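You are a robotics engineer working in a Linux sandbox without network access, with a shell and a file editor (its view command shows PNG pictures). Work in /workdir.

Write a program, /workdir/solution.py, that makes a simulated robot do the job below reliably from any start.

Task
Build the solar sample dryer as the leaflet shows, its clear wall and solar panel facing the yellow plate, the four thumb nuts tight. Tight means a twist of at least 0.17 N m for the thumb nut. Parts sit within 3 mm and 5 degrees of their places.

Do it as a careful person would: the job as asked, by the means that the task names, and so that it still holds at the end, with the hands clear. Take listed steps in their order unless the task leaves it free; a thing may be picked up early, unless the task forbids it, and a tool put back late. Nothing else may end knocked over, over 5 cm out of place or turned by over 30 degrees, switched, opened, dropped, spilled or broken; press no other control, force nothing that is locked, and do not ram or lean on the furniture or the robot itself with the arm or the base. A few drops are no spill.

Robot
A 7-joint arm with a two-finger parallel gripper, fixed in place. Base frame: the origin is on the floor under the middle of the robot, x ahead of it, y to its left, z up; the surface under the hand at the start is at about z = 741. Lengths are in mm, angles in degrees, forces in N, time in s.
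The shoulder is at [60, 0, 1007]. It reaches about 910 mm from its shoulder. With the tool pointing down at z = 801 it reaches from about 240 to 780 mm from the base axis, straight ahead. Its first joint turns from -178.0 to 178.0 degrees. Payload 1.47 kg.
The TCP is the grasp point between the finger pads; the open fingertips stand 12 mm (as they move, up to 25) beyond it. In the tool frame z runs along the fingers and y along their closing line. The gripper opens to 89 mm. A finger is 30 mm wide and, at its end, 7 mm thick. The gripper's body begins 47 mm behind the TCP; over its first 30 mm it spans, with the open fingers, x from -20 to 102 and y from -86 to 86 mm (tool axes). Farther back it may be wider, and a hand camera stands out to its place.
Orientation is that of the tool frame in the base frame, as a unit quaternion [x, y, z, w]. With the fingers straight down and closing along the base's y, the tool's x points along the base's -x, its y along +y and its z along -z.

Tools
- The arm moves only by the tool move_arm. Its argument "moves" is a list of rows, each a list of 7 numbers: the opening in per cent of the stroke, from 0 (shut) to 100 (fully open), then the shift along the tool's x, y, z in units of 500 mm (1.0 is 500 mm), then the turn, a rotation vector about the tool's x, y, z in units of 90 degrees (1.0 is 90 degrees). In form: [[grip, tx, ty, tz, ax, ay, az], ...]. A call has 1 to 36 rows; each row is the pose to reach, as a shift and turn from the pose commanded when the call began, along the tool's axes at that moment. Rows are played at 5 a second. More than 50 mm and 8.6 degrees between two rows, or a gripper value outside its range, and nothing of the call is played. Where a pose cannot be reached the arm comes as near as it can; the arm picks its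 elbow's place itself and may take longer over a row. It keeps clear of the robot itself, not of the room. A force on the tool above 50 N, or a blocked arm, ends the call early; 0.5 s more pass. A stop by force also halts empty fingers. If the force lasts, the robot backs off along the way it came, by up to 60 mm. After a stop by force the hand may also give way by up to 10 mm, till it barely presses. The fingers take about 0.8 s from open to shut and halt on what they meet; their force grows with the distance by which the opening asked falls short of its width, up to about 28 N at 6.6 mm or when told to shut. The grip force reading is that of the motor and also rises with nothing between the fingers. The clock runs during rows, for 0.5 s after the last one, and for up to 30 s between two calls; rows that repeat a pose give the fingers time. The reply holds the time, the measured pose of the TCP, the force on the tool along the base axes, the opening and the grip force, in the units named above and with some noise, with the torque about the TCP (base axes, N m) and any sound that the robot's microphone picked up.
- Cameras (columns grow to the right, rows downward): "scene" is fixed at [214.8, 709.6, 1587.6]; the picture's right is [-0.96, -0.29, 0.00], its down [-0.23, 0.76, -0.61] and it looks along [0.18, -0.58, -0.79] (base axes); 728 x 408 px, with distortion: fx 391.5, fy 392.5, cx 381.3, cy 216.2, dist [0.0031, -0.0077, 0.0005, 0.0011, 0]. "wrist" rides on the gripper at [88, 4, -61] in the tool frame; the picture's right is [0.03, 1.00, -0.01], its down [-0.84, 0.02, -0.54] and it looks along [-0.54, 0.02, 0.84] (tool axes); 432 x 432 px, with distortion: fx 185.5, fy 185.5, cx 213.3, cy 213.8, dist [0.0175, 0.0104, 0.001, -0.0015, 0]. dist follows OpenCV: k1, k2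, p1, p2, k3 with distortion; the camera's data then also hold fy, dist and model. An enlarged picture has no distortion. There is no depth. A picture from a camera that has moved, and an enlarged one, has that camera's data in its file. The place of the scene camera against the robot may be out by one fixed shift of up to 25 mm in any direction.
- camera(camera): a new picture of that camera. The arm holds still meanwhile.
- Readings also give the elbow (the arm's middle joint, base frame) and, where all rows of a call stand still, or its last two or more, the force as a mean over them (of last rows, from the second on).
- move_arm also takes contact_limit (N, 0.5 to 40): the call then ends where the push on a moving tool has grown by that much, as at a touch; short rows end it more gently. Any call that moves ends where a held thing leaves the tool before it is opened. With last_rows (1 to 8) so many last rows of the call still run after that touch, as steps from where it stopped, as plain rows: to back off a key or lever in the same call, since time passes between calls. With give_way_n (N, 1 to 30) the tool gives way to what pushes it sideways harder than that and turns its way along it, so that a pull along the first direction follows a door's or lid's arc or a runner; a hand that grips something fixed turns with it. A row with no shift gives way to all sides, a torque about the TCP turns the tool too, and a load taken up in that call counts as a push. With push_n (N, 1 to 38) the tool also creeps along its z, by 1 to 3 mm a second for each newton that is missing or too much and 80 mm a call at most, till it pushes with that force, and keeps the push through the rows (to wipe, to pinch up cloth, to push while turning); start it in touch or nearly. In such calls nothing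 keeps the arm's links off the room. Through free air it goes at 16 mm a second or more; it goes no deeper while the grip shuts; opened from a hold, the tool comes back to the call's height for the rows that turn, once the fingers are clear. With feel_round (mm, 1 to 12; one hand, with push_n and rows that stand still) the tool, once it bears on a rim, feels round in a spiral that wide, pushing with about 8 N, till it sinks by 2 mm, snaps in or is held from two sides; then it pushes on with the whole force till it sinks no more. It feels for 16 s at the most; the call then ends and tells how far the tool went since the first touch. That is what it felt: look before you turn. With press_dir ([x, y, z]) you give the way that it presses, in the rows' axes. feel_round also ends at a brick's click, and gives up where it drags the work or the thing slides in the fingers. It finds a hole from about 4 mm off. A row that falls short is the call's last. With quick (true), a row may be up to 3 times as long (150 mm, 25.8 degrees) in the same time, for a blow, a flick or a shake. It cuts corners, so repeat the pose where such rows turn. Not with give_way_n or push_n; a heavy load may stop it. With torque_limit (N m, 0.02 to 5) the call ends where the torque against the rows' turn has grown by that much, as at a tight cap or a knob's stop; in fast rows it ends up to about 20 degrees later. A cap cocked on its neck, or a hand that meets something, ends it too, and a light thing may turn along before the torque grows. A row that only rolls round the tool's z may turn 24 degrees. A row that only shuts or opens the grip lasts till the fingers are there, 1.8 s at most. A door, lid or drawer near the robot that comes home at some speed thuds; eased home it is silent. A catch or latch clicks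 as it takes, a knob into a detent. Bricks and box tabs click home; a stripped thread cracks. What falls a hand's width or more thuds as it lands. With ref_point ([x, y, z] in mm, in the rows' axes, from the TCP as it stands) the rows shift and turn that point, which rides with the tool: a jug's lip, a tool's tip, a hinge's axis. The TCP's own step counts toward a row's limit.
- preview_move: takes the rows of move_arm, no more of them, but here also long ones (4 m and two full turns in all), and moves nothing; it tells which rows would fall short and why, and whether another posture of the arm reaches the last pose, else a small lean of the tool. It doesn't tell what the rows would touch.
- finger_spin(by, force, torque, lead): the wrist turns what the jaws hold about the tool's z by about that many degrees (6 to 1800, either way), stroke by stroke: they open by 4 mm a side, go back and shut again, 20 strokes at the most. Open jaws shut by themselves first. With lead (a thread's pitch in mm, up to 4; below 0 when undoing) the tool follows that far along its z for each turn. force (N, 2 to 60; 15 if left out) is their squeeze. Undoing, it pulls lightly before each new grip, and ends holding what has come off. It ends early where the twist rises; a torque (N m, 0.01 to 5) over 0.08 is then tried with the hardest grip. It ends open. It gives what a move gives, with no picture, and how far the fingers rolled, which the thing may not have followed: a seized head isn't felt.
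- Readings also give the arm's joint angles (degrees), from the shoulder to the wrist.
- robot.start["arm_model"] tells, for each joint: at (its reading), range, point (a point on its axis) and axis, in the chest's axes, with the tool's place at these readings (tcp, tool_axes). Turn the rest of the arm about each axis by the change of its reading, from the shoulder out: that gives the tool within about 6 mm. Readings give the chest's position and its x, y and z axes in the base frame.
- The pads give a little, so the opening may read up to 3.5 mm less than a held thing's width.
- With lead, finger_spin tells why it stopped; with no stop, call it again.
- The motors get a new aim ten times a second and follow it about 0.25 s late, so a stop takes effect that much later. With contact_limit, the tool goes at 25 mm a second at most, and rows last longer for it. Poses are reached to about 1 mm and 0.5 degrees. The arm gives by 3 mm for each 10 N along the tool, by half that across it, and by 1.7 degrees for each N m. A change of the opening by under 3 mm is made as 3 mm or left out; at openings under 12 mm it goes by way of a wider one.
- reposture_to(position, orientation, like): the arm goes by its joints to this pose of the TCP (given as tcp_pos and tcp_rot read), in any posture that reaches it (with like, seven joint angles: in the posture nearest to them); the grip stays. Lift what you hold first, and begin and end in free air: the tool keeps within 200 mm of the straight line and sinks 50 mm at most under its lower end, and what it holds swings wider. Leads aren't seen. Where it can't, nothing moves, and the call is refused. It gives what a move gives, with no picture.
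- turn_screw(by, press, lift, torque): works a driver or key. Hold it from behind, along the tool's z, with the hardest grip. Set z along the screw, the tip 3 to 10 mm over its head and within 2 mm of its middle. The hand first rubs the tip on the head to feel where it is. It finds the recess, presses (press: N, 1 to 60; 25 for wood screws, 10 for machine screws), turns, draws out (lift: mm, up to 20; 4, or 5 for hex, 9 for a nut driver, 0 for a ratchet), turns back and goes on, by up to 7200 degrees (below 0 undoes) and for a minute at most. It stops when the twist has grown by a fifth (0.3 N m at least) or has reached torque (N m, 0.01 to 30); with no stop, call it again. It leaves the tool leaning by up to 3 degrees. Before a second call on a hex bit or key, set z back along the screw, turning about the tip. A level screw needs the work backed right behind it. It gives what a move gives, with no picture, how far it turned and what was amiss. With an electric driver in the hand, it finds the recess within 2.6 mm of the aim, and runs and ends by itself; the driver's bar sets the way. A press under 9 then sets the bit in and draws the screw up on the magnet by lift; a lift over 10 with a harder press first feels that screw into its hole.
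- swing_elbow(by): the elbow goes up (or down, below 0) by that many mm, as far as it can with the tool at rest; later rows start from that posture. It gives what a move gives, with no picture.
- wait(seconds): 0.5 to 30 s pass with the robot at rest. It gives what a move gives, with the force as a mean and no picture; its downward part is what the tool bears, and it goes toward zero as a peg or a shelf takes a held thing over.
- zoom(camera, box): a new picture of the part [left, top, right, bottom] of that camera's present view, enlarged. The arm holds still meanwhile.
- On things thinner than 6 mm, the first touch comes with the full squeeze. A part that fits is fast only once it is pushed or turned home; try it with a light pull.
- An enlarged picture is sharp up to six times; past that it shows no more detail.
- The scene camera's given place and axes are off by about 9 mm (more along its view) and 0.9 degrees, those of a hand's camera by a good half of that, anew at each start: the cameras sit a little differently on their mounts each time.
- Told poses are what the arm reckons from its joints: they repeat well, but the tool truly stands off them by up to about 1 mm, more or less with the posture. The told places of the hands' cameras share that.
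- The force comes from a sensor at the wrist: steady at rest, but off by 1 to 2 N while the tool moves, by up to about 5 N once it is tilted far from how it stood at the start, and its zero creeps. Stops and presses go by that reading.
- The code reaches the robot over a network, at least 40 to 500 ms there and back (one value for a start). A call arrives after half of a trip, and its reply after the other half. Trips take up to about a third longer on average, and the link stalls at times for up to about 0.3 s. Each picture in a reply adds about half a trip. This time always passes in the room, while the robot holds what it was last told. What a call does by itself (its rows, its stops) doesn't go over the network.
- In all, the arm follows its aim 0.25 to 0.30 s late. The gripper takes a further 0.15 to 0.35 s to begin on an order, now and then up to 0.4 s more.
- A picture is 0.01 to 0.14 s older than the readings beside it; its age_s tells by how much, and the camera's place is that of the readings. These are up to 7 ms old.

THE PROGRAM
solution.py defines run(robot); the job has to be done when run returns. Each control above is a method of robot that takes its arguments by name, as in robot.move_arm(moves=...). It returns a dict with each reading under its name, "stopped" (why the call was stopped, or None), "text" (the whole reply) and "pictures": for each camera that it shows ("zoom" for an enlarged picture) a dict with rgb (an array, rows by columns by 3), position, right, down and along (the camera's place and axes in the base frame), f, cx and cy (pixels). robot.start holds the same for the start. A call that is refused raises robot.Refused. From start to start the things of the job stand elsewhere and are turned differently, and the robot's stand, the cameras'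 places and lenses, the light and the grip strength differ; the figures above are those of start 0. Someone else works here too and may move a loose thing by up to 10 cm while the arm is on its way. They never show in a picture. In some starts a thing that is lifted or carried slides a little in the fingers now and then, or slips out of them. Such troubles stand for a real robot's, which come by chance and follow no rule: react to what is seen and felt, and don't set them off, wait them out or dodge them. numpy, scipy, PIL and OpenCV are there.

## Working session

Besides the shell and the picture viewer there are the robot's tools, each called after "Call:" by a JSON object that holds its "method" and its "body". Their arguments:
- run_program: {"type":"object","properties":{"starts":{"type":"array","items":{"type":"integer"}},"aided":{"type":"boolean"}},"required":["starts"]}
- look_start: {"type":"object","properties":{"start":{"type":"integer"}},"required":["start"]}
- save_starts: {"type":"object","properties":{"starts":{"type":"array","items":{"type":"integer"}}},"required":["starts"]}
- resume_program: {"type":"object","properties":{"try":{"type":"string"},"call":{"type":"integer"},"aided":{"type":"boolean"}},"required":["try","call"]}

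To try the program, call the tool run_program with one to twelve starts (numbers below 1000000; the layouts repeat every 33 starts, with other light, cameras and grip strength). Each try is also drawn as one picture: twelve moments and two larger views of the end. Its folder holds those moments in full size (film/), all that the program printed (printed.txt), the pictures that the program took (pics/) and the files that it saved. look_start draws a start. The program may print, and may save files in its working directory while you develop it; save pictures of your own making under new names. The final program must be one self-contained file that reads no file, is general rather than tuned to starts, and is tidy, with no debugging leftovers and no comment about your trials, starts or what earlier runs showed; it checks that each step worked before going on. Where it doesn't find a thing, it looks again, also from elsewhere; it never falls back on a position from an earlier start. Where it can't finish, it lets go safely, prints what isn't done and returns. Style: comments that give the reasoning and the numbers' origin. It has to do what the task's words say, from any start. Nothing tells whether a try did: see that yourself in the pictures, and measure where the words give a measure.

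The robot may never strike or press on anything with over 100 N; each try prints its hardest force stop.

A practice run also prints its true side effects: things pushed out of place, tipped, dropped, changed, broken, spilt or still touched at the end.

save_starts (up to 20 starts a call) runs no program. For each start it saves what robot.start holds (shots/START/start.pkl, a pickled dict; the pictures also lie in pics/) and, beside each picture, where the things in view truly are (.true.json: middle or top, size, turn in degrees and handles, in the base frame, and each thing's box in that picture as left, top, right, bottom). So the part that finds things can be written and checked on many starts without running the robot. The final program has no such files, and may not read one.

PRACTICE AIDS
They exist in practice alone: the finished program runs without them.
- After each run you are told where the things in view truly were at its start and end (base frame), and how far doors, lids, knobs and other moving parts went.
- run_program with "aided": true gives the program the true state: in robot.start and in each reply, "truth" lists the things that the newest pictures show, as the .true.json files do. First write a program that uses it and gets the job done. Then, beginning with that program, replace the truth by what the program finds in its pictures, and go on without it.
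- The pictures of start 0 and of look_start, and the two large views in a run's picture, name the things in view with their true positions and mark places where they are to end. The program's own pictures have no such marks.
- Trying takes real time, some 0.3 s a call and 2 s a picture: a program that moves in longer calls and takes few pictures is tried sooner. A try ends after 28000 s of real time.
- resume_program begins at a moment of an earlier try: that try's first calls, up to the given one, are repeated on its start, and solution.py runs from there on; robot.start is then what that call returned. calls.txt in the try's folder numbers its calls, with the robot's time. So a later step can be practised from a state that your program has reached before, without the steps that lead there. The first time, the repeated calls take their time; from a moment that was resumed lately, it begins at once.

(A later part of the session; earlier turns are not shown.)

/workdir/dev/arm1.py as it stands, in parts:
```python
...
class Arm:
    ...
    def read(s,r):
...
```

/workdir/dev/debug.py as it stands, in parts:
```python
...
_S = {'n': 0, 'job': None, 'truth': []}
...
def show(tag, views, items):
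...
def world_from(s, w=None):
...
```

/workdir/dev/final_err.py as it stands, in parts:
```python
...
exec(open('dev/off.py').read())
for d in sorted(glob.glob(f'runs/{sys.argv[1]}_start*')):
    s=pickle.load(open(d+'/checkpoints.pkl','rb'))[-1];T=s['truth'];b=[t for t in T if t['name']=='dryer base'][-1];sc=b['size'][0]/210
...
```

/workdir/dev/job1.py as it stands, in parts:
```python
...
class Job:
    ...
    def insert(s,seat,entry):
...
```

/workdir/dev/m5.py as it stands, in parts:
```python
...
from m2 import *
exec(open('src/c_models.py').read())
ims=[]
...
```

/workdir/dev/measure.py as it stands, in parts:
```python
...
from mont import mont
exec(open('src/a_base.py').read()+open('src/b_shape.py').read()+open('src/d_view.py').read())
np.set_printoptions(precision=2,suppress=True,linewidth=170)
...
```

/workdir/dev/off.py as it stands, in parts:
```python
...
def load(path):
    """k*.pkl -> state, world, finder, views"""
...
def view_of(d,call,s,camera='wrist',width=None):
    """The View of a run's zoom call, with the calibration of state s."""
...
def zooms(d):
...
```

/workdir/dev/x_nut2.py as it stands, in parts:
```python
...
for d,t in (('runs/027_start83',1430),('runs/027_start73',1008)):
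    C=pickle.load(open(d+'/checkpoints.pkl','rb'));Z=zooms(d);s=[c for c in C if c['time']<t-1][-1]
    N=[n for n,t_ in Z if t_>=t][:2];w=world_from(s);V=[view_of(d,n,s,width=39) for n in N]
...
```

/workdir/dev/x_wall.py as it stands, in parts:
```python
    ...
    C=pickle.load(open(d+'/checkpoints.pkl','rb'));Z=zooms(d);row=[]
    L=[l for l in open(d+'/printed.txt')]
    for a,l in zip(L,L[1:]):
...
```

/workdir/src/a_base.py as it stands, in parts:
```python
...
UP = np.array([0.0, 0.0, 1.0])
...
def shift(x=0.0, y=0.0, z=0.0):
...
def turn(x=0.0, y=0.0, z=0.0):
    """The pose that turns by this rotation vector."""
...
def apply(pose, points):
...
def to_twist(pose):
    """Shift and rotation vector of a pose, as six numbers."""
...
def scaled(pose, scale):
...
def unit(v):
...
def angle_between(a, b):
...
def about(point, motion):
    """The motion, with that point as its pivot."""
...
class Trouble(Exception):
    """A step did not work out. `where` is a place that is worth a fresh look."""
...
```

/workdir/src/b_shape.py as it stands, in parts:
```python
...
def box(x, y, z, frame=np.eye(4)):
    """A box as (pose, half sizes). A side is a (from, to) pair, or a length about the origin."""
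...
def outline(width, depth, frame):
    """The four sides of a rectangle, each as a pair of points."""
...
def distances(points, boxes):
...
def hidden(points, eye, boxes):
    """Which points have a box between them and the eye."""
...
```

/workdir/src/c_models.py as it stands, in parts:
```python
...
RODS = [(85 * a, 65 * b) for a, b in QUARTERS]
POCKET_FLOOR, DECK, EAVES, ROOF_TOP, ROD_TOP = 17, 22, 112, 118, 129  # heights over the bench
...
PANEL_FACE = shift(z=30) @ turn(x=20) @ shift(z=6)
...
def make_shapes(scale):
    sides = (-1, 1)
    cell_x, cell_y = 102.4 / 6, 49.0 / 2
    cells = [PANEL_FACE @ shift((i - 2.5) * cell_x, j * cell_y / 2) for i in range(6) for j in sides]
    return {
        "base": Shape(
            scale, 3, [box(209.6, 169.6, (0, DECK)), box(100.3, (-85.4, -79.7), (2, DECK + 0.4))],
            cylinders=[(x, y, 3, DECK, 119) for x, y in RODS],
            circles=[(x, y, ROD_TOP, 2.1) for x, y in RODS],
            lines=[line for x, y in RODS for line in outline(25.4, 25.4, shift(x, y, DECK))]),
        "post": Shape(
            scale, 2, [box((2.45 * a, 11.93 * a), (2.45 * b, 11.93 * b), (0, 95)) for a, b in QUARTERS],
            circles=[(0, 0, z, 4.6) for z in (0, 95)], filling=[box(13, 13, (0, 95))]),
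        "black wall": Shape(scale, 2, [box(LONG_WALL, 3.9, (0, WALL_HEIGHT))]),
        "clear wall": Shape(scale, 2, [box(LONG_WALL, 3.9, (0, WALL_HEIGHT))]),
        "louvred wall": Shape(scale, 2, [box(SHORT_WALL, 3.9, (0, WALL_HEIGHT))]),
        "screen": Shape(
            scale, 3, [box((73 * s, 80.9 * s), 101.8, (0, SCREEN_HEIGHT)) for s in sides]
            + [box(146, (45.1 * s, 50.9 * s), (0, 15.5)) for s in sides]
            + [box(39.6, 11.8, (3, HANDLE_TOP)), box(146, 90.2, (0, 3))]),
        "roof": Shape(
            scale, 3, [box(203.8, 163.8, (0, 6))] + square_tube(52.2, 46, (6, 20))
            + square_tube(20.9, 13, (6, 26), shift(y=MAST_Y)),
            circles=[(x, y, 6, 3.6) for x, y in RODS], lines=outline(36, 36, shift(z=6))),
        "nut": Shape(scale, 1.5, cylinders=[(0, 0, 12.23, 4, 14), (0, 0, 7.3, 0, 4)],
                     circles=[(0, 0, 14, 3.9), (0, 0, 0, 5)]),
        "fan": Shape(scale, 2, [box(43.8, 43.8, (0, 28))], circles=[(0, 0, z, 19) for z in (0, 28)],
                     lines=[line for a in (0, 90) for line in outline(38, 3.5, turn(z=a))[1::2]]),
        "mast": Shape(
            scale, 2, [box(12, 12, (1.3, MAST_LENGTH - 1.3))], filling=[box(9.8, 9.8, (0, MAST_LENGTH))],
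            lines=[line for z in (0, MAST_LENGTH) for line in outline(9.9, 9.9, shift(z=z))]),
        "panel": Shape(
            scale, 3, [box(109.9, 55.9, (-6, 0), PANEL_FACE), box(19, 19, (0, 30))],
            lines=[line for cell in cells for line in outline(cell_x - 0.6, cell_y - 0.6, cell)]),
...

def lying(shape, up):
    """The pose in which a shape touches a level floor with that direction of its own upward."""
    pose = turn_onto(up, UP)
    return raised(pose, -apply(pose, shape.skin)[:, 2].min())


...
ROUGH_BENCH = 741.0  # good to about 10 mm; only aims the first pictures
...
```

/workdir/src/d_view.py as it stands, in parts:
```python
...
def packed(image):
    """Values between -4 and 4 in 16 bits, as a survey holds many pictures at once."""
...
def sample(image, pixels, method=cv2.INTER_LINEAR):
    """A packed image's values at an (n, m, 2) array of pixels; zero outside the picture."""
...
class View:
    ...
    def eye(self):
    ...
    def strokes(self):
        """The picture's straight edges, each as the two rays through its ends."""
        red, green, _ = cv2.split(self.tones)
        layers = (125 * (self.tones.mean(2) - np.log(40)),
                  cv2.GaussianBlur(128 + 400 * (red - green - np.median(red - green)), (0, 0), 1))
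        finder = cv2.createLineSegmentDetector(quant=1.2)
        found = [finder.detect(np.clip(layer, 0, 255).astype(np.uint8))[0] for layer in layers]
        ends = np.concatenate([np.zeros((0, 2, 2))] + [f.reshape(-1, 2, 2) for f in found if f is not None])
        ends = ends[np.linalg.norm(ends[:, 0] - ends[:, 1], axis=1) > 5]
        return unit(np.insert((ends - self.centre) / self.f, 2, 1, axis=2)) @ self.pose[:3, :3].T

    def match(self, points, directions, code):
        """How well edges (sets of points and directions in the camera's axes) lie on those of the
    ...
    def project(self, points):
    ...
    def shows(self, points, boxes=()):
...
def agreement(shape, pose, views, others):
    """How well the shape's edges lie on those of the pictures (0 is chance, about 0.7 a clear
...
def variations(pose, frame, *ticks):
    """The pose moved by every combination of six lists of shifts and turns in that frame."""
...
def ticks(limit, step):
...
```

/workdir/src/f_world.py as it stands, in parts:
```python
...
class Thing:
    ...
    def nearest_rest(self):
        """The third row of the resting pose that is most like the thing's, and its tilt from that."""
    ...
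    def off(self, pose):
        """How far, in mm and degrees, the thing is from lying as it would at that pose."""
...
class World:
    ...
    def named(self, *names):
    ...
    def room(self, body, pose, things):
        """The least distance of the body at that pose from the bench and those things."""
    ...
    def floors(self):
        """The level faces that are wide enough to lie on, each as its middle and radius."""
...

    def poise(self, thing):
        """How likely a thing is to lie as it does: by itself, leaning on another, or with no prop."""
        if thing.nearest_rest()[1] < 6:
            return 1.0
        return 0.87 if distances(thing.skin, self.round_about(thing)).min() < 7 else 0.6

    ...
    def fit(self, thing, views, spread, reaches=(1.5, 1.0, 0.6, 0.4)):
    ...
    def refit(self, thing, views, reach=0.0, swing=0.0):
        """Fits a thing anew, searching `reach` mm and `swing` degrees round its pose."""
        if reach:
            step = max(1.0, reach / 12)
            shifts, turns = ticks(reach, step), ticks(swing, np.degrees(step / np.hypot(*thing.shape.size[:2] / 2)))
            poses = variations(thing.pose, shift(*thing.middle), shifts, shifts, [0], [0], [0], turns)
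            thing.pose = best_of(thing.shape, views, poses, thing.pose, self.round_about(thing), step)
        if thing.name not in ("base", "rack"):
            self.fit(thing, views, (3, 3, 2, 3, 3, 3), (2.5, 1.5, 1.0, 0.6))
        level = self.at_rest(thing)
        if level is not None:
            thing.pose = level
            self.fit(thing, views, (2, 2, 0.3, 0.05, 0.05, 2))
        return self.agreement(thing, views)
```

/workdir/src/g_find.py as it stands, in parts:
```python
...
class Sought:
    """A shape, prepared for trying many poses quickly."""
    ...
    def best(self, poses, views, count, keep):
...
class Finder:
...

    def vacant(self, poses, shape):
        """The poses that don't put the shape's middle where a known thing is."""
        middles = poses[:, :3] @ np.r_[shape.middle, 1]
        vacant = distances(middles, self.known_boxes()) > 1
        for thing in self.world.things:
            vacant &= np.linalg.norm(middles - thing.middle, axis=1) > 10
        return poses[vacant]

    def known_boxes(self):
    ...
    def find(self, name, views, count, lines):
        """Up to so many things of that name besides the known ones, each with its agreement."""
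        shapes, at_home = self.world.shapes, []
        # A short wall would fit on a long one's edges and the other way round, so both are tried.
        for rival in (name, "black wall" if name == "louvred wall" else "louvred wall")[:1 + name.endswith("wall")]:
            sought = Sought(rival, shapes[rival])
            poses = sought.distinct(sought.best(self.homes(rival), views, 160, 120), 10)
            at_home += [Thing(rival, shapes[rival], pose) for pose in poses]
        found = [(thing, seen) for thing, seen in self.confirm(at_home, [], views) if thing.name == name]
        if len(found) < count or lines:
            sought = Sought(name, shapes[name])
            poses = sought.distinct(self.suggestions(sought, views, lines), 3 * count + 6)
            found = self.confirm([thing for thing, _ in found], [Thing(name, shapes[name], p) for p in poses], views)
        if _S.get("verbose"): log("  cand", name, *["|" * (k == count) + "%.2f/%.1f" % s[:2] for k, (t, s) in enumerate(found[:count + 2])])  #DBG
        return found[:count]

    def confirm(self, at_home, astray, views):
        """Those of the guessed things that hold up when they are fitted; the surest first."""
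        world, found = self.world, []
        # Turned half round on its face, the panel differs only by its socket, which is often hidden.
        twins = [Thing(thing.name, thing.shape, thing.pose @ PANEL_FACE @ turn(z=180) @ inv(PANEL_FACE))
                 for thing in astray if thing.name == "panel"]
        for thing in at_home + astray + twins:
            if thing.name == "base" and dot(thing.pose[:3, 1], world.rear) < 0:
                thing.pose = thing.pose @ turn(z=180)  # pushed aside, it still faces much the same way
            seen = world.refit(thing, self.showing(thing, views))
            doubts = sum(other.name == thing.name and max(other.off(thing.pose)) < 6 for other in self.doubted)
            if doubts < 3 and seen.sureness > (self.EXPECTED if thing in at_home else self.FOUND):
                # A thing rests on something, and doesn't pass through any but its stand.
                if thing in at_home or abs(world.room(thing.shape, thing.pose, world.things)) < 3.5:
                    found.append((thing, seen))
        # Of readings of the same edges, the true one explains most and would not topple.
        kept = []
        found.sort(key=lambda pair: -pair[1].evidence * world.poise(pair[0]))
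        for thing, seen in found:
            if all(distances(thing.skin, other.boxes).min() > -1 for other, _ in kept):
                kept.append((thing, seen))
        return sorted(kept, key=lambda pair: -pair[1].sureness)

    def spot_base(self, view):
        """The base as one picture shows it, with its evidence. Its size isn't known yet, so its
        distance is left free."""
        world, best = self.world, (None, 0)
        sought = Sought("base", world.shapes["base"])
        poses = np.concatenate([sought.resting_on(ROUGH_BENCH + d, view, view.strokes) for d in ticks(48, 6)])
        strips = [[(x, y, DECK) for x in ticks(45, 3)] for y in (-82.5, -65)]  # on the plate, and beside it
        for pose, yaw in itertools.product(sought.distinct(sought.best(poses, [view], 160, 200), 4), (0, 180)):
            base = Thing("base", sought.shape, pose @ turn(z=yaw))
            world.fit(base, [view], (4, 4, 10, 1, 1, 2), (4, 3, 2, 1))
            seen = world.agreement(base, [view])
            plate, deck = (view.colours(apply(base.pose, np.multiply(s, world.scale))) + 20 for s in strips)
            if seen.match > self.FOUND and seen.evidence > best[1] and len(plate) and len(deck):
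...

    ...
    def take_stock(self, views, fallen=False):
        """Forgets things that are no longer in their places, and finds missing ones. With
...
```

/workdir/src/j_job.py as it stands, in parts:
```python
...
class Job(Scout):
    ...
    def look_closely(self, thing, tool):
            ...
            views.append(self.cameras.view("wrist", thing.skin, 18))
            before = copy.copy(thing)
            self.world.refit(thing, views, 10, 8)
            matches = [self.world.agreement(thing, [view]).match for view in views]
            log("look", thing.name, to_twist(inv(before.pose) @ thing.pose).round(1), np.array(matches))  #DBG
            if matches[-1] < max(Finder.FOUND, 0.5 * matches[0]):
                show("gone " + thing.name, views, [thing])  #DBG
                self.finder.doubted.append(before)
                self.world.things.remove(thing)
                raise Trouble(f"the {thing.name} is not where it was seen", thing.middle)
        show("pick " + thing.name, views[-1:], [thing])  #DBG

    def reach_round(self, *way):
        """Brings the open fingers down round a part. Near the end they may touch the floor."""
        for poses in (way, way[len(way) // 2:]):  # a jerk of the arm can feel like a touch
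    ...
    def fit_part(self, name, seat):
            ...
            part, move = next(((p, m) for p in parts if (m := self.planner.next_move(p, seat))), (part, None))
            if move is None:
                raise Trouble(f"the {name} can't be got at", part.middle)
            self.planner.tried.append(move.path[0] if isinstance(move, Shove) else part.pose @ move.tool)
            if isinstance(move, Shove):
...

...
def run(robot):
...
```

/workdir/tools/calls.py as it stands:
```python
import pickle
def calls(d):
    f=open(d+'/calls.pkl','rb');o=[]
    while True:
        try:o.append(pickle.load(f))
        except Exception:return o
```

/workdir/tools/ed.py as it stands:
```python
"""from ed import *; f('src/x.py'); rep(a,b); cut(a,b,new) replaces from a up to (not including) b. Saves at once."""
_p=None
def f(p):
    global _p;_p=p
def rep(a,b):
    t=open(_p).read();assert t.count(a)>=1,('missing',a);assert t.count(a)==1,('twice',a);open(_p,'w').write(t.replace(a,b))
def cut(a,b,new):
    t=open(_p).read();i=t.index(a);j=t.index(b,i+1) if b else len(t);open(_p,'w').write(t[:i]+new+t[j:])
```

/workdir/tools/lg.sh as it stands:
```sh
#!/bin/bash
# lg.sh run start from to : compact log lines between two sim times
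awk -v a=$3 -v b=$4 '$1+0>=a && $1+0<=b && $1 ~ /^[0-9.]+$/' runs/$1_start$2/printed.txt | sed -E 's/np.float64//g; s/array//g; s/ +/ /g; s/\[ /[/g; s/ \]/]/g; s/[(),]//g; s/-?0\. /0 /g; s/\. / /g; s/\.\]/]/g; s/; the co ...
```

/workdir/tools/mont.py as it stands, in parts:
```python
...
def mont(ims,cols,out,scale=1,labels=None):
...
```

```bash
cd /workdir && PYTHONPATH=tools python - <<'E'
from ed import *
f('src/c_models.py')
rep("(0, 0, 7.3, 0, 4)]","(0, 0, 7, 0, 4)]")
rep("circles=[(0, 0, 14, 3.9), (0, 0, 0, 5)]),","circles=[(0, 0, z, 3.9) for z in (0, 14)]),")
rep('''            circles=[(x, y, ROD_TOP, 2.1) for x, y in RODS],
''','''            circles=[(x, y, ROD_TOP, 2.1) for x, y in RODS],
            filling=[box(3, 3, (119, ROD_TOP), shift(x, y)) for x, y in RODS],
''')
rep('''def lying(shape, up):''','''# Turned like this, a part keeps its outline and differs only by its socket, collar or struts.
TWINS = {"panel": PANEL_FACE @ turn(z=180) @ inv(PANEL_FACE), "nut": about(9 * UP, turn(y=180)),
         "fan": about(14 * UP, turn(y=180))}


def lying(shape, up):''')
f('src/f_world.py')
rep('''    def poise(self, thing):
        """How likely a thing is to lie as it does: by itself, leaning on another, or with no prop."""
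        if thing.nearest_rest()[1] < 6:
            return 1.0
''','''    def twins(self, thing):
        """The other ways to read the same outline."""
        turns = [scaled(TWINS[thing.name], self.scale)] if thing.name in TWINS else []
        return [Thing(thing.name, thing.shape, thing.pose @ other) for other in turns]

    def poise(self, thing):
        """How likely a thing is to lie as it does: by itself, leaning on another, or neither."""
        if self.room(thing.shape, thing.pose, self.named("base")) < -2.2:
            return 0.6
        if thing.nearest_rest()[1] < 6:
            return 1.0
''')
f('src/g_find.py')
rep('''        # Turned half round on its face, the panel differs only by its socket, which is often hidden.
        twins = [Thing(thing.name, thing.shape, thing.pose @ PANEL_FACE @ turn(z=180) @ inv(PANEL_FACE))
                 for thing in astray if thing.name == "panel"]
        for thing in at_home + astray + twins:
''','''        for thing in at_home + astray + [twin for guess in astray for twin in world.twins(guess)]:
''')
rep('''    def vacant(self, poses, shape):''','''    def brassy(self, sought, views, count):
        """Poses at the spots, just over a floor, that are yellower than their surroundings. A nut
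        on its rim shows few clear edges, but brass is the deepest colour in the kit."""
        spots = []
        for view, (middle, radius) in itertools.product(views, self.world.floors()):
            rows, columns = np.nonzero((view.yellow == cv2.dilate(view.yellow, np.ones((15, 15))))
                                       & (view.yellow > packed(0.02)))
            rays = view.rays(np.c_[columns, rows])
            points = view.eye + rays * (middle[2] + 12 - view.eye[2]) / np.minimum(rays[:, 2:], -0.01)
            spots += list(points[np.hypot(*(points - middle)[:, :2].T) < radius])
        spots, known = np.reshape(spots, (-1, 3)), self.known_boxes()
        spots, poses = spots[distances(spots, known) > 3], []
        if len(spots):
            shown = np.array([view.shows(spots, known) for view in views])
            values = np.array([sample(view.yellow, view.project(spots[None]))[0] for view in views])
            spots = spots[np.argsort(-(values * shown).sum(0) / (shown.sum(0) + 1))]
        while len(spots) and len(poses) < count * len(sought.rests):
            for rest in sought.rests:
                pose = shift(*spots[0] - [*apply(rest, sought.shape.middle)[:2], 12]) @ rest
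                yaws = range(0, 360, 15 if abs(rest[2, 2]) < 0.5 else 360)
                some = variations(pose, shift(*spots[0]), ticks(6, 1.5), ticks(6, 1.5), [0], [0], [0], yaws)
                poses.append(max(sought.best(some, views, 160, 25), key=lambda p: self.world.agreement(
                    Thing("nut", sought.shape, p), views).evidence))
            spots = spots[np.linalg.norm(spots - spots[0], axis=1) > 15]
        return poses

    def vacant(self, poses, shape):''')
rep('''            found = self.confirm([thing for thing, _ in found], [Thing''','''            poses += self.brassy(sought, views, count + 3) if name == "nut" else []
            found = self.confirm([thing for thing, _ in found], [Thing''')
f('src/d_view.py')
rep('''        ends = ends[np.linalg.norm(ends[:, 0] - ends[:, 1], axis=1) > 5]
        return unit(np.insert((ends - self.centre) / self.f, 2, 1, axis=2)) @ self.pose[:3, :3].T
''','''        return self.rays(ends[np.linalg.norm(ends[:, 0] - ends[:, 1], axis=1) > 5])

    @cached_property
    def yellow(self):
        """Per pixel, how much yellower a nut-sized patch is than its surroundings."""
        red, _, blue = cv2.split(self.tones)
        blur = 5 * self.f / (self.eye[2] - ROUGH_BENCH)
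        return packed(cv2.GaussianBlur(red - blue, (0, 0), blur) - cv2.GaussianBlur(red - blue, (0, 0), 3 * blur))

    def rays(self, pixels):
        return unit(np.insert((pixels - self.centre) / self.f, 2, 1, axis=-1)) @ self.pose[:3, :3].T
''')
E
cat > dev/x_nut3.py <<'E'
exec(open('dev/off.py').read())
_S['verbose']=1
for k in sys.argv[1:]:
    s,w,F,V=load(glob.glob('runs/%s_start%s/k%s_*.pkl'%tuple(k.split(':')))[0]);S=w.shapes['nut'];so=Sought('nut',S);t=time.time()
    print(k,[apply(p,S.middle).round().tolist() for p in F.brassy(so,V,4)[1::3]],round(time.time()-t));F.take_stock(V,True);print(round(time.time()-t),[t.pose[:3,2] for t in w.things[-1:]])
E
python dev/x_nut3.py 027:44:04 027:44:08 027:44:05 027:83:06 > /tmp/a.txt & python dev/x_nut3.py 027:70:06 027:70:09 027:70:07 027:73:08; wait; cat /tmp/a.txt
```

```text
027:70:06 [[334.0, 533.0, 759.0], [334.0, 538.0, 779.0], [53.0, 503.0, 759.0], [281.0, 500.0, 779.0]] 4
   0.0   cand nut 0.48/3.6
   0.0 found nut [(array([333., 533., 759.]), 90, array([0.48, 3.6 ]))]
21 [array([ 0.65, -0.76, -0.  ])]
027:70:09 [[337.0, 531.0, 759.0], [339.0, 539.0, 779.0], [387.0, 474.0, 869.0], [282.0, 501.0, 779.0]] 4
   0.0   cand nut 0.45/3.8
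   0.0 found nut [(array([333., 533., 759.]), 90, array([0.45, 3.76]))]
23 [array([ 0.66, -0.75,  0.  ])]
027:70:07 [[336.0, 529.0, 759.0], [412.0, 382.0, 780.0], [457.0, 412.0, 780.0], [434.0, 398.0, 780.0]] 7
   0.0   cand nut 0.39/2.3
   0.0 found nut [(array([336., 530., 759.]), 90, array([0.39, 2.33]))]
33 [array([-0.68,  0.74, -0.  ])]
027:73:08 [[643.0, 235.0, 755.0], [817.0, 148.0, 761.0], [757.0, 169.0, 761.0], [730.0, 160.0, 755.0]] 3
   0.0   cand nut 0.62/6.0
   0.0 found nut [(array([642., 239., 752.]), 180, array([0.62, 6.  ]))]
18 [array([-0., -0., -1.])]
027:44:04 [[263.0, 392.0, 745.0], [362.0, 260.0, 767.0], [334.0, 284.0, 767.0], [349.0, 271.0, 767.0]] 5
   0.0   cand nut 0.39/5.0
   0.0 found nut [(array([264., 392., 745.]), 90, array([0.39, 5.  ]))]
24 [array([ 0.97, -0.25, -0.  ])]
027:44:08 [[263.0, 392.0, 745.0], [341.0, 278.0, 767.0], [345.0, 564.0, 765.0], [370.0, 254.0, 767.0]] 4
   0.0   cand nut 0.39/5.0
   0.0 found nut [(array([264., 392., 745.]), 90, array([0.39, 5.  ]))]
23 [array([ 0.97, -0.26, -0.  ])]
027:44:05 [[264.0, 392.0, 745.0], [357.0, 252.0, 767.0], [325.0, 276.0, 767.0], [376.0, 239.0, 767.0]] 7
   0.0   cand nut 0.36/4.5
   0.0 found nut [(array([264., 392., 745.]), 90, array([0.36, 4.51]))]
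35 [array([ 0.96, -0.26, -0.  ])]
027:83:06 [[105.0, 427.0, 750.0], [315.0, 488.0, 771.0], [294.0, 475.0, 771.0], [250.0, 524.0, 771.0]] 3
   0.0   cand nut 0.63/6.0
   0.0 found nut [(array([107., 426., 746.]), 180, array([0.63, 6.  ]))]
11 [array([ 0.,  0., -1.])]
```

```bash
cd /workdir && cat > dev/x_twin.py <<'E'
exec(open('dev/off.py').read())
import re,collections
R=collections.defaultdict(list)
for d in sorted(glob.glob(f'runs/{sys.argv[1]}_start*')):
    C=pickle.load(open(d+'/checkpoints.pkl','rb'));Z=zooms(d)
    L=[(float(m[1]),m[2]) for l in open(d+'/printed.txt') if (m:=re.match(r'\s*([\d.]+) look (nut|fan|panel)',l))]
    for (t1,n1),(t2,n2) in zip(L,L[1:]):
        if t2-t1>5:continue
        s=[c for c in C if c['time']<t1][-1];w=world_from(s)
        V=[view_of(d,[n for n,t_ in Z if t_>=t][0],s,width={'nut':39,'fan':58,'panel':70}[n1]) for t in (t1,t2)]
        th=min(w.named(n1),key=lambda t:np.linalg.norm(V[1].project(t.middle)-V[1].size/2))
        w.refit(th,V[:1],10,8);a=w.refit(th,V,10,8);w.things.remove(th);tw=w.twins(th)[0];b=w.refit(tw,V)
        R[n1].append((round(b.evidence*w.poise(tw)/(a.evidence*w.poise(th)),2),round(b.evidence/a.evidence,2),round(a.evidence),d[5:].replace('_start',':'),round(t1),round(angle_between(th.pose[:3,2],UP))))
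for n,r in R.items():print(n,len(r),re.sub(r'np.float64|[,\']','',str(sorted(r)[::-1][:7])))
E
(python dev/x_twin.py 025; python dev/x_twin.py 026) > /tmp/a.txt & python dev/x_twin.py 027; wait; cat /tmp/a.txt
```

```text
Traceback (most recent call last):
  File "/workdir/dev/x_twin.py", line 11, in <module>
    th=min(w.named(n1),key=lambda t:np.linalg.norm(V[1].project(t.middle)-V[1].size/2))
ValueError: min() iterable argument is empty
Traceback (most recent call last):
  File "/workdir/dev/x_twin.py", line 11, in <module>
    th=min(w.named(n1),key=lambda t:np.linalg.norm(V[1].project(t.middle)-V[1].size/2))
ValueError: min() iterable argument is empty
Traceback (most recent call last):
  File "/workdir/dev/x_twin.py", line 11, in <module>
    th=min(w.named(n1),key=lambda t:np.linalg.norm(V[1].project(t.middle)-V[1].size/2))
ValueError: min() iterable argument is empty
```

```bash
cd /workdir && sed -i 's/        V=\[view_of/        if n1 in w.missing():continue\n        V=[view_of/' dev/x_twin.py; (python dev/x_twin.py 025; python dev/x_twin.py 026) > /tmp/a.txt & python dev/x_twin.py 027; python dev/x_twin.py 024; wait; cat /tmp/a.txt; grep -h "found fan\|found panel" runs/02[4-7]_start*/printed.txt | awk '$1>400' | sed -E 's/array//g; s/ +/ /g' | head -30
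```

```text
nut 45 [((2.42) (2.42) 64 027:83 1769 0) ((2.28) (2.28) 73 027:83 1910 0) ((2.08) (2.08) 63 027:83 1817 0) ((2.02) (2.02) 86 027:83 1939 0) ((1.99) (1.99) 73 027:83 1675 0) ((1.86) (1.86) 89 027:83 1723 0) ((1.72) (1.72) 73 027:83 1865 0)]
fan 8 [((1.0) (1.0) 79 027:66 2409 90) ((0.83) (0.83) 264 027:73 2217 0) ((0.83) (0.83) 243 027:68 1708 0) ((0.83) (0.83) 241 027:85 1804 0) ((0.82) (0.82) 239 027:72 1717 0) ((0.82) (0.82) 226 027:66 2332 0) ((0.82) (0.82) 216 027:78 1670 0)]
panel 8 [((0.88) (1.02) 411 027:66 2594 0) ((0.61) (1.02) 424 027:72 1869 0) ((0.6) (1.01) 512 027:68 1820 0) ((0.6) (1.0) 512 027:73 2345 0) ((0.6) (1.0) 451 027:85 1885 0) ((0.6) (1.0) 432 027:69 3002 0) ((0.6) (0.99) 458 027:72 1792 0)]
nut 43 [((1.62) (1.62) -42 024:6 944 4) ((0.72) (0.72) 116 024:12 1024 0) ((0.71) (0.71) 89 024:2 1060 0) ((0.69) (0.69) 116 024:8 752 0) ((0.66) (0.66) 125 024:7 702 0) ((0.66) (0.66) 119 024:12 844 0) ((0.66) (0.66) 111 024:3 1129 0)]
fan 9 [((0.85) (0.85) 251 024:3 1717 0) ((0.83) (0.83) 237 024:7 1893 0) ((0.82) (0.82) 249 024:14 1720 0) ((0.82) (0.82) 242 024:15 1580 0) ((0.82) (0.82) 217 024:8 1781 0) ((0.81) (0.81) 230 024:6 2011 0) ((0.8) (0.8) 227 024:9 1481 0)]
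panel 16 [((1.0) (1.0) 0 024:15 1782 1) ((1.0) (1.0) 0 024:12 1710 1) ((0.89) (1.02) 512 024:14 1821 0) ((0.86) (0.99) 163 024:15 1965 48) ((0.81) (0.81) 122 024:12 1748 160) ((0.78) (0.9) 337 024:15 2026 49) ((0.66) (1.1) 452 024:8 1894 67)]
nut 48 [((1.43) (1.43) -27 025:48 1176 1) ((0.82) (0.82) 101 025:43 1523 0) ((0.76) (0.76) 118 025:43 858 0) ((0.7) (0.7) 116 025:48 194 0) ((0.69) (0.69) 79 025:1 182 0) ((0.69) (0.69) 68 025:41 994 0) ((0.68) (0.68) 125 025:18 1032 0)]
fan 10 [((0.83) (0.83) 243 025:19 1390 0) ((0.83) (0.83) 242 025:13 1517 0) ((0.83) (0.83) 211 025:5 1616 0) ((0.81) (0.81) 231 025:43 1831 0) ((0.81) (0.81) 220 025:17 1445 0) ((0.81) (0.81) 213 025:41 1707 0) ((0.8) (0.8) 218 025:1 1740 0)]
panel 16 [((1.68) (1.01) 435 025:17 1516 40) ((1.0) (1.0) 0 025:17 1594 3) ((0.93) (1.55) 278 025:1 2025 24) ((0.88) (1.47) 250 025:1 1854 51) ((0.82) (1.37) 151 025:1 1989 51) ((0.67) (1.12) 426 025:41 1787 67) ((0.65) (1.08) 380 025:41 1968 67)]
nut 64 [((3.11) (3.11) -11 026:47 2204 4) ((0.79) (0.79) 52 026:33 1933 0) ((0.76) (0.76) 68 026:33 1496 0) ((0.74) (0.74) -7 026:35 2303 2) ((0.71) (0.71) 102 026:35 2454 27) ((0.71) (0.71) 72 026:37 977 0) ((0.7) (0.7) 85 026:33 1727 0)]
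fan 11 [((1.0) (1.0) 99 026:39 2041 90) ((0.86) (0.86) 273 026:52 2257 0) ((0.86) (0.86) 262 026:36 2146 0) ((0.86) (0.86) 238 026:52 2016 0) ((0.84) (0.84) 254 026:50 1628 0) ((0.84) (0.84) 245 026:39 1959 0) ((0.83) (0.83) 259 026:52 2700 0)]
panel 9 [((1.01) (1.01) 483 026:39 3786 23) ((0.87) (1.0) 455 026:33 2633 0) ((0.68) (1.14) 427 026:39 3324 24) ((0.64) (1.07) 476 026:39 3094 24) ((0.63) (1.04) 493 026:39 3554 24) ((0.61) (1.02) 486 026:50 1707 0) ((0.6) (1.0) 470 026:39 2783 0)]
1596.9 found panel [(([ 708., -203., 756.]), 38, ([0.69, 6. ]))]
1676.6 found panel [(([535., -98., 746.]), 163, ([0.83, 4.85]))]
1805.0 found panel [(([ 492., -187., 751.]), 67, ([0.62, 5.92]))]
1746.3 found panel [(([716., 250., 763.]), 50, ([0.58, 4.82]))]
1820.0 found panel [(([720., 264., 763.]), 49, ([0.55, 5.07]))]
1876.5 found panel [(([720., 264., 763.]), 49, ([0.51, 5.06]))]
2075.8 found panel [(([205., 589., 768.]), 24, ([0.61, 6. ]))]
1928.6 found panel [(([863., -27., 762.]), 67, ([0.62, 6. ]))]
2060.5 found panel [(([851., -41., 762.]), 67, ([0.6 , 5.95]))]
1796.1 found panel [(([785., 79., 762.]), 49, ([0.65, 6. ]))]
1876.8 found panel [(([791., 75., 762.]), 49, ([0.65, 6. ]))]
1916.2 found panel [(([807., 62., 762.]), 51, ([0.62, 6. ]))]
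1569.3 found panel [(([203., 401., 762.]), 51, ([0.56, 5. ]))]
1813.3 found panel [(([863., -25., 762.]), 67, ([0.62, 6. ]))]
1854.9 found panel [(([854., -40., 762.]), 67, ([0.62, 5.99]))]
2020.0 found panel [(([628., 103., 762.]), 67, ([0.63, 6. ]))]
1940.8 found panel []
2034.8 found panel [(([ 392., -634., 753.]), 0, ([0.61, 2. ]))]
1991.3 found fan [(([ 684., -519., 757.]), 180, ([0.62, 6. ]))]
3028.6 found panel [(([ 616., -347., 764.]), 49, ([0.49, 5.85]))]
1731.5 found panel [(([808., 38., 760.]), 67, ([0.55, 6. ]))]
1779.3 found panel [(([720., 98., 760.]), 67, ([0.56, 5.97]))]
1825.8 found panel [(([705., 86., 760.]), 67, ([0.53, 5.92]))]
1885.3 found panel [(([286., 527., 774.]), 160, ([0.78, 4.95]))]
1949.5 found panel [(([282., 526., 775.]), 160, ([0.79, 5.47]))]
2031.3 found panel [(([447., 112., 760.]), 67, ([0.57, 6. ]))]
2361.5 found fan [(([597., -92., 762.]), 90, ([0.72, 5.4 ]))]
2627.8 found panel [(([ 638., -179., 759.]), 67, ([0.58, 5.99]))]
2688.9 found panel [(([ 606., -173., 759.]), 67, ([0.6, 6. ]))]
1735.2 found fan [(([709., -47., 763.]), 0, ([0.71, 6. ]))]
```

```bash
cd /workdir && PYTHONPATH=tools python - <<'E'
from ed import *
f('src/j_job.py')
rep('''        show("pick " + thing.name, views[-1:], [thing])  #DBG
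''','''        show("pick " + thing.name, views[-1:], [thing])  #DBG
        if self.world.correct_to_twin(thing, views):
            raise Trouble(f"the {thing.name} lies the other way round")
''')
f('src/f_world.py')
rep('''            self.fit(thing, views, (2, 2, 0.3, 0.05, 0.05, 2))
        return self.agreement(thing, views)''','''            self.fit(thing, views, (2, 2, 0.3, 0.05, 0.05, 2))
        return self.agreement(thing, views)

    def correct_to_twin(self, thing, views):
        """Turns a thing round if that explains clearly more of the pictures, and tells whether it does."""
        pose, likelihood = thing.pose, self.agreement(thing, views).evidence * self.poise(thing)
        for twin in self.twins(thing):
            thing.pose = twin.pose
            if self.refit(thing, views).evidence * self.poise(thing) > 1.1 * likelihood + 3:
                return True
        thing.pose = pose
        return False''')
E
tools/lg.sh 027 75 560 592 250; cat dev/t_draw.py | head -30; ls runs/027_start75 | grep round | head -3
```

```text
 561.2 look clear wall [0.1 -0.3 -0.1 -0.1 -0.1 -0] [0.8 0.83]
 567.0 width 3.6 3.73 [-0.57 0.04 -0.61]
 571.6 SABOTAGE clear wall 49 96
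 574.6 TROUBLE the clear wall slipped out
 588.8 keep 2 round
 588.8 found clear wall [[568 667 738] 89 [0.42 1.29]]
 588.8 plan clear wall [1 189 4.5 [55 722 756 -15 41 18] 44 189 4.2 [64 604 855 -16 42 -160] 44 12 1.4 [60 608 824 34 10 -74] 6 12 2.6 [44 468 837 -54 -9 -81]]
 588.8 plan clear wall [2 189 5.0 [52 720 756 -12 42 14] 44 189 4.2 [64 604 855 -16 42 -160] 44 12 1.4 [60 608 824 34 10 -74] 6 12 2.6 [44 468 837 -54 -9 -81]]
 588.8 plan clear wall [3 230 2.5 [50 722 755 -5 18 12] 42 230 2.7 [74 532 756 19 5 -76] 42 235 4.7 [73 531 753 44 10 -77] 43 235 4.1 [65 572 877 -17 42 -158] 43 12 1.4 [61 575 824 33 10 -73] 6 12 2.6 [44 468 837 -54 -9 -81]]
 588.8 TROUBLE the clear wall can't be got at
import sys;I=sys.argv[1:];sys.argv=['a']
exec(open('dev/t_rec.py').read().split("if __name__=='__main__':\n  C")[0])
fs=[]
for i in map(int,I):
    w,p,t,seat=case(i);fs.append(f'v/c{i}.png');draw(w,t,None,fs[-1],300)
import subprocess;subprocess.run(['python','tools/mont.py','v/a.jpg','3','1']+fs)
d047_round.jpg
d048_round.jpg
d049_round.jpg
```

```bash
cd /workdir && python tools/mont.py v/a.png 2 0.6 runs/027_start75/d047_round.jpg runs/027_start75/d049_round.jpg; grep -E "forget|found" runs/027_start75/printed.txt | tail -3 | cut -c1-150
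```

```text
 142.3 found nut [(array([380., 237., 740.]), 0, array([0.88, 4.  ])), (array([522., 232., 740.]), 0, array([0.85, 6.  ])), (array([701., -53., 740.])
 142.3 found mast [(array([747.,  25., 775.]), 0, array([0.65, 2.27]))]
 588.8 found clear wall [(array([568., 667., 738.]), 89, array([0.42, 1.29]))]
```

View /workdir/v/a.png

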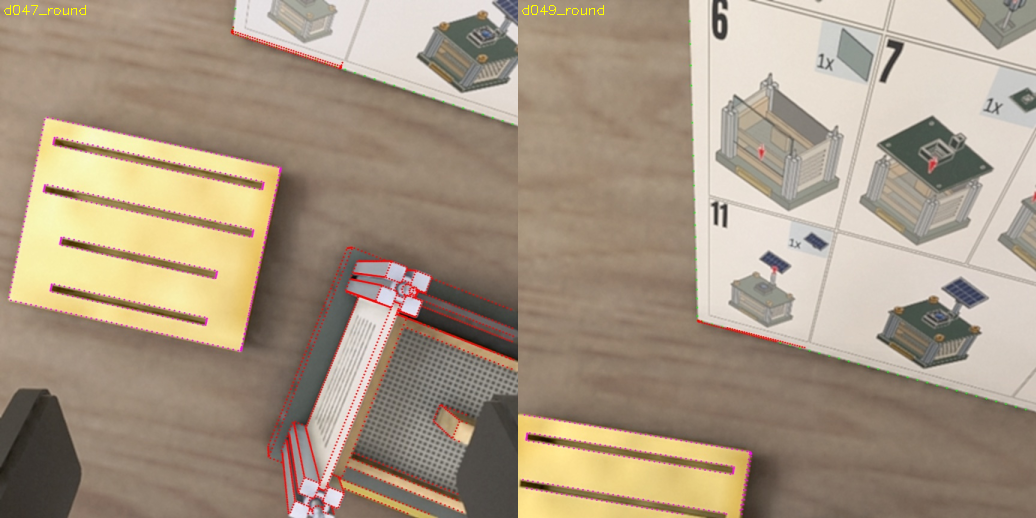

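```bash
cd /workdir && PYTHONPATH=tools python - <<'E'
from ed import *
f('src/g_find.py')
rep('''            if doubts < 3 and seen.sureness > (self.EXPECTED if thing in at_home else self.FOUND):
                # A thing rests on something, and doesn't pass through any but its stand.
                if thing in at_home or abs(world.room(thing.shape, thing.pose, world.things)) < 3.5:
                    found.append((thing, seen))
''','''            if doubts < 3 and (seen.sureness > self.EXPECTED if thing in at_home
                               else seen.sureness > self.FOUND and self.credible(thing, views)):
                found.append((thing, seen))
''')
rep('''    def spot_base(self, view):''','''    def credible(self, thing, views):
        """A thing rests on something and passes through nothing, and more than a rim of it has to show."""
        world = self.world
        return (abs(world.room(thing.shape, thing.pose, world.things)) < 3.5
                and any(world.agreement(thing, [view]).sights > 0.4 for view in views))

    def doubt(self, thing, pose):
        """Forgets a thing that proved not to be at that pose, or of no use there."""
        self.doubted.append(Thing(thing.name, thing.shape, pose))
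        self.world.things.remove(thing)

    def spot_base(self, view):''')
f('src/j_job.py')
rep('''            before = copy.copy(thing)
''','''            before = thing.pose
''')
rep("to_twist(inv(before.pose) @ thing.pose)","to_twist(inv(before) @ thing.pose)")
rep('''                self.finder.doubted.append(before)
                self.world.things.remove(thing)
''','''                self.finder.doubt(thing, before)
''')
rep('''            if move is None:
''','''            if move is None:
                self.finder.doubt(part, part.pose)
''')
E
tools/lg.sh 027 66 670 1080 210 | grep -v "host\|align\|keep" | awk 'NR<42 || NR>76'
```

```text
 672.5 SABOTAGE louvred wall 66 107
 675.5 TROUBLE the louvred wall slipped out
 690.0 found louvred wall [[589 -2 756] 85 [0.89 4.78]]
 690.0 plan louvred wall [2 226 2.5 [2 560 774 17 21 -28] 42 226 4.7 [21 489 846 24 -49 26] 42 10 2.5 [26 499 812 -39 -23 121] 5 10 1.7 [-21 426 847 -17 -42 -22]]
 716.5 look louvred wall [0.2 1.5 -0.7 0.2 0 -0.1] [0.94]
 719.0 look louvred wall [-0.1 0 0 0 0 -0.1] [0.94 0.98]
 730.6 shoved louvred wall [0.5 0.4 0.7] None
 746.9 found louvred wall [[595 1 744] 90 [0.95 5.2]]
 746.9 plan louvred wall [0 188 3.7 [1 555 761 -17 -30 -30] 42 188 6.0 [21 494 824 24 -50 -154] 42 10 2.5 [26 499 812 -39 -23 121] 5 10 1.7 [-21 427 847 -17 -42 -22]]
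 764.5 look louvred wall [0.3 -0.9 0.6 0 0 0] [0.87]
 767.0 look louvred wall [0.1 0 -0.1 0 0 0] [0.87 0.8]
 773.3 width 85.2 85.05 [1.31 0.88 2.86]
 786.1 hold [-1 0 1 0.6 0.4 0.5] 0.84 0.85
 791.2 down [-0.2 0.2 -0.5 0 -0.1 -0] [0.9 0.2 1.1]
 796.8 reposture [-5.8 69.9 45.3 46.4 -12.8 121.9 -143.4]
 806.0 plan louvred wall [0 10 2.6 [26 500 811 -38 -23 121] 33 10 1.7 [-21 427 847 -17 -42 -22]]
 811.7 look louvred wall [0.9 -0.9 1.2 -0.5 -0.9 -0.8] [0.84]
 814.1 look louvred wall [-1.3 1.2 -1 0.4 1 0.9] [0.78 0.81]
 821.9 width 4.0 3.77 [-0.15 -0.32 -0.13]
 833.3 hold [0.3 -0.2 0.2 0.1 -0.1 0] 0.68 0.67
 840.6 down [-0.3 0.1 -5.3 -0.1 0.1 0.1] [-0.2 0.2 1.9]
 845.0 down [0 0.2 -4.9 -0.1 -0.2 0.1] [0.1 -0.1 2.8]
 847.4 hold [0 0 0.2 -0.1 0.1 0.1] 0.72 0.75
 852.0 down [0.1 0.4 -4.7 0.1 -0.4 -0.1] [-0.4 -0.1 2.4]
 856.1 down [-0.1 -0.2 -5.1 0.1 -0.2 -0.1] [0 0.1 1.5]
 865.0 hold [0.2 -0.1 -0.2 0.1 -0.1 -0.1] 0.67 0.67
 872.4 down [0.3 0.1 -4.8 0 0 0.2] [-0.2 -0.1 1.2]
 876.9 down [-0.7 0.1 -4.4 0 -0.4 0.3] [-0.9 0.2 3.9]
 879.4 hold [-0.2 0 0.1 -0.1 0.2 0.1] 0.72 0.72
 884.0 down [0.2 0.6 -5.3 -0.1 -0.4 0.2] [-1.1 0 3.7]
 888.2 down [-1 0.4 -5.2 -0.1 -0.3 0.2] [0.7 -0.7 1.5]
 896.9 hold [0.3 -0.1 -0.2 0.1 -0.2 -0.1] 0.67 0.67
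 904.3 down [0.4 0.3 -4.5 0.1 0 0.2] [0.2 0.2 1.1]
 908.6 down [-0.1 0.3 -4.3 0.1 -0.3 0.1] [-0.9 0 3.3]
 911.1 hold [-0.1 0 0.2 -0.1 0.2 0.1] 0.76 0.76
 915.6 down [0.4 0.4 -5.2 -0.1 -0.2 -0.1] [-1.8 0.7 3.7]
 919.9 down [-0.8 -0.1 -5.3 -0.1 -0.1 0] [0 -0.2 1.6]
 928.6 hold [0.2 0 -0.2 0.1 -0.2 -0.1] 0.65 0.65
 936.1 down [0 -0.2 -4.6 -0.2 0.1 0] [0.3 0 1]
 940.6 down [-0.4 -0.1 -4.1 -0.1 -0.2 -0] [-1.8 0 3.3]
 943.0 hold [-0.1 0 0.2 -0.1 0.2 0.1] 0.73 0.73
```

```bash
cd /workdir && tools/lg.sh 027 69 490 1260 230 | grep -E "plan|TROUB|found|shoved|width" | cut -c1-215; tools/lg.sh 027 69 490 600 | grep down | head -3;  tools/lg.sh 027 66 1019 1120 230 | grep -E "plan|sits"; python - <<'E'
exec(open('dev/off.py').read())
d='runs/027_start66';Z=zooms(d);N=[n for n,t in Z if t>=845][:2]
d2='runs/027_start69';Z=zooms(d2);t=[float(l.split()[0]) for l in open(d2+'/printed.txt') if ' down ' in l and float(l.split()[0])>520][1];N2=[n for n,t_ in Z if t_>=t][:2]
import subprocess;subprocess.run(['python','tools/mont.py','v/a.png','2','0.9']+[f'{d}/pics/{n:03d}_zoom.png' for n in N]+[f'{d2}/pics/{n:03d}_zoom.png' for n in N2])
E
```

```text
 498.0 TROUBLE the louvred wall slipped out
 510.4 found louvred wall [[330 512 771] 90 [0.9  4.99]]
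 510.4 plan louvred wall [0 0 0.2 [68 656 834 2 -3 -66] 33 0 0.0 [57 551 851 0 0 5]]
 547.0 width 3.5 3.63 [-0.09 1.04 0.04]
 734.6 TROUBLE the louvred wall does not go in
 765.8 plan louvred wall [0 15 0.4 [67 658 835 12 -2 114] 32 15 0.1 [57 554 851 1 -10 5]]
 801.5 width 3.5 3.63 [-0.11 0.38 0.12]
 994.5 TROUBLE the louvred wall does not go in
1067.0 shoved louvred wall [0.4 0.1 0.7] None
1086.0 found louvred wall [[268 534 769] 88 [0.89 5.58] [303 601 794] 6 [0.71 4.09]]
1086.0 found nut []
1086.0 plan louvred wall [12 228 4.5 [72 537 778 -34 37 40] 19 228 3.5 [70 609 852 -20 40 -154] 19 70 3.7 [65 601 859 51 20 111] 22 70 2.3 [62 663 845 33 11 -71] 22 1 0.4 [66 681 836 9 4 -67] 16 1 0.1 [57 554 851 -1
1121.4 shoved louvred wall [0.3 0.7 0.5] None
1136.9 found louvred wall [[262 535 769] 91 [0.89 5.54]]
1136.9 found nut []
1136.9 plan louvred wall [11 226 3.3 [73 541 778 -31 26 49] 18 226 4.9 [70 609 851 -24 49 -154] 18 70 3.7 [65 601 859 51 20 111] 21 70 2.3 [62 663 845 33 11 -71] 21 1 0.3 [66 681 836 9 4 -67] 15 1 0.1 [57 554 851 -1
1172.3 shoved louvred wall [-0.1 0.9 0.9] None
1189.2 found louvred wall [[266 539 769] 91 [0.91 5.67]]
1189.2 found nut []
1189.2 plan louvred wall [9 226 3.3 [73 548 778 -33 24 53] 18 226 4.8 [67 670 851 -22 50 -156] 18 60 3.0 [63 664 861 42 15 -71] 17 60 2.8 [64 599 844 42 16 111] 17 0 0.4 [69 621 835 0 0 116] 13 0 0.0 [57 557 850 0 0
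1220.2 shoved louvred wall [0.1 0.5 0.4] None
1235.7 found louvred wall [[259 540 769] 90 [0.92 5.68]]
1235.7 found nut []
1235.7 plan louvred wall [0 226 4.3 [71 532 778 -15 37 22] 21 226 4.8 [67 670 851 -22 50 -156] 21 60 3.0 [63 664 861 42 15 -71] 20 60 2.8 [64 599 844 42 16 111] 20 0 0.4 [69 621 835 0 0 116] 16 0 0.0 [57 557 849 0 0
 563.7 down [-0.7 0.1 5.1 -0.2 0 -0.2] [0.3 0.5 0.5]
 567.9 down [0.4 0.3 5.1 -0.1 -0.1 -0.2] [0 0.6 1.5]
 574.7 down [0 0 4.4 0.1 -0.3 0.1] [0 1.1 0.7]
1068.8 plan louvred wall [0 7 2.7 [26 501 809 -47 -29 -59] 33 7 1.9 [-22 408 848 14 32 -23]]
1116.5 sits louvred wall [1 -0.6 86.9 179.8 0.4 -0.6] 2.17 0.48
```

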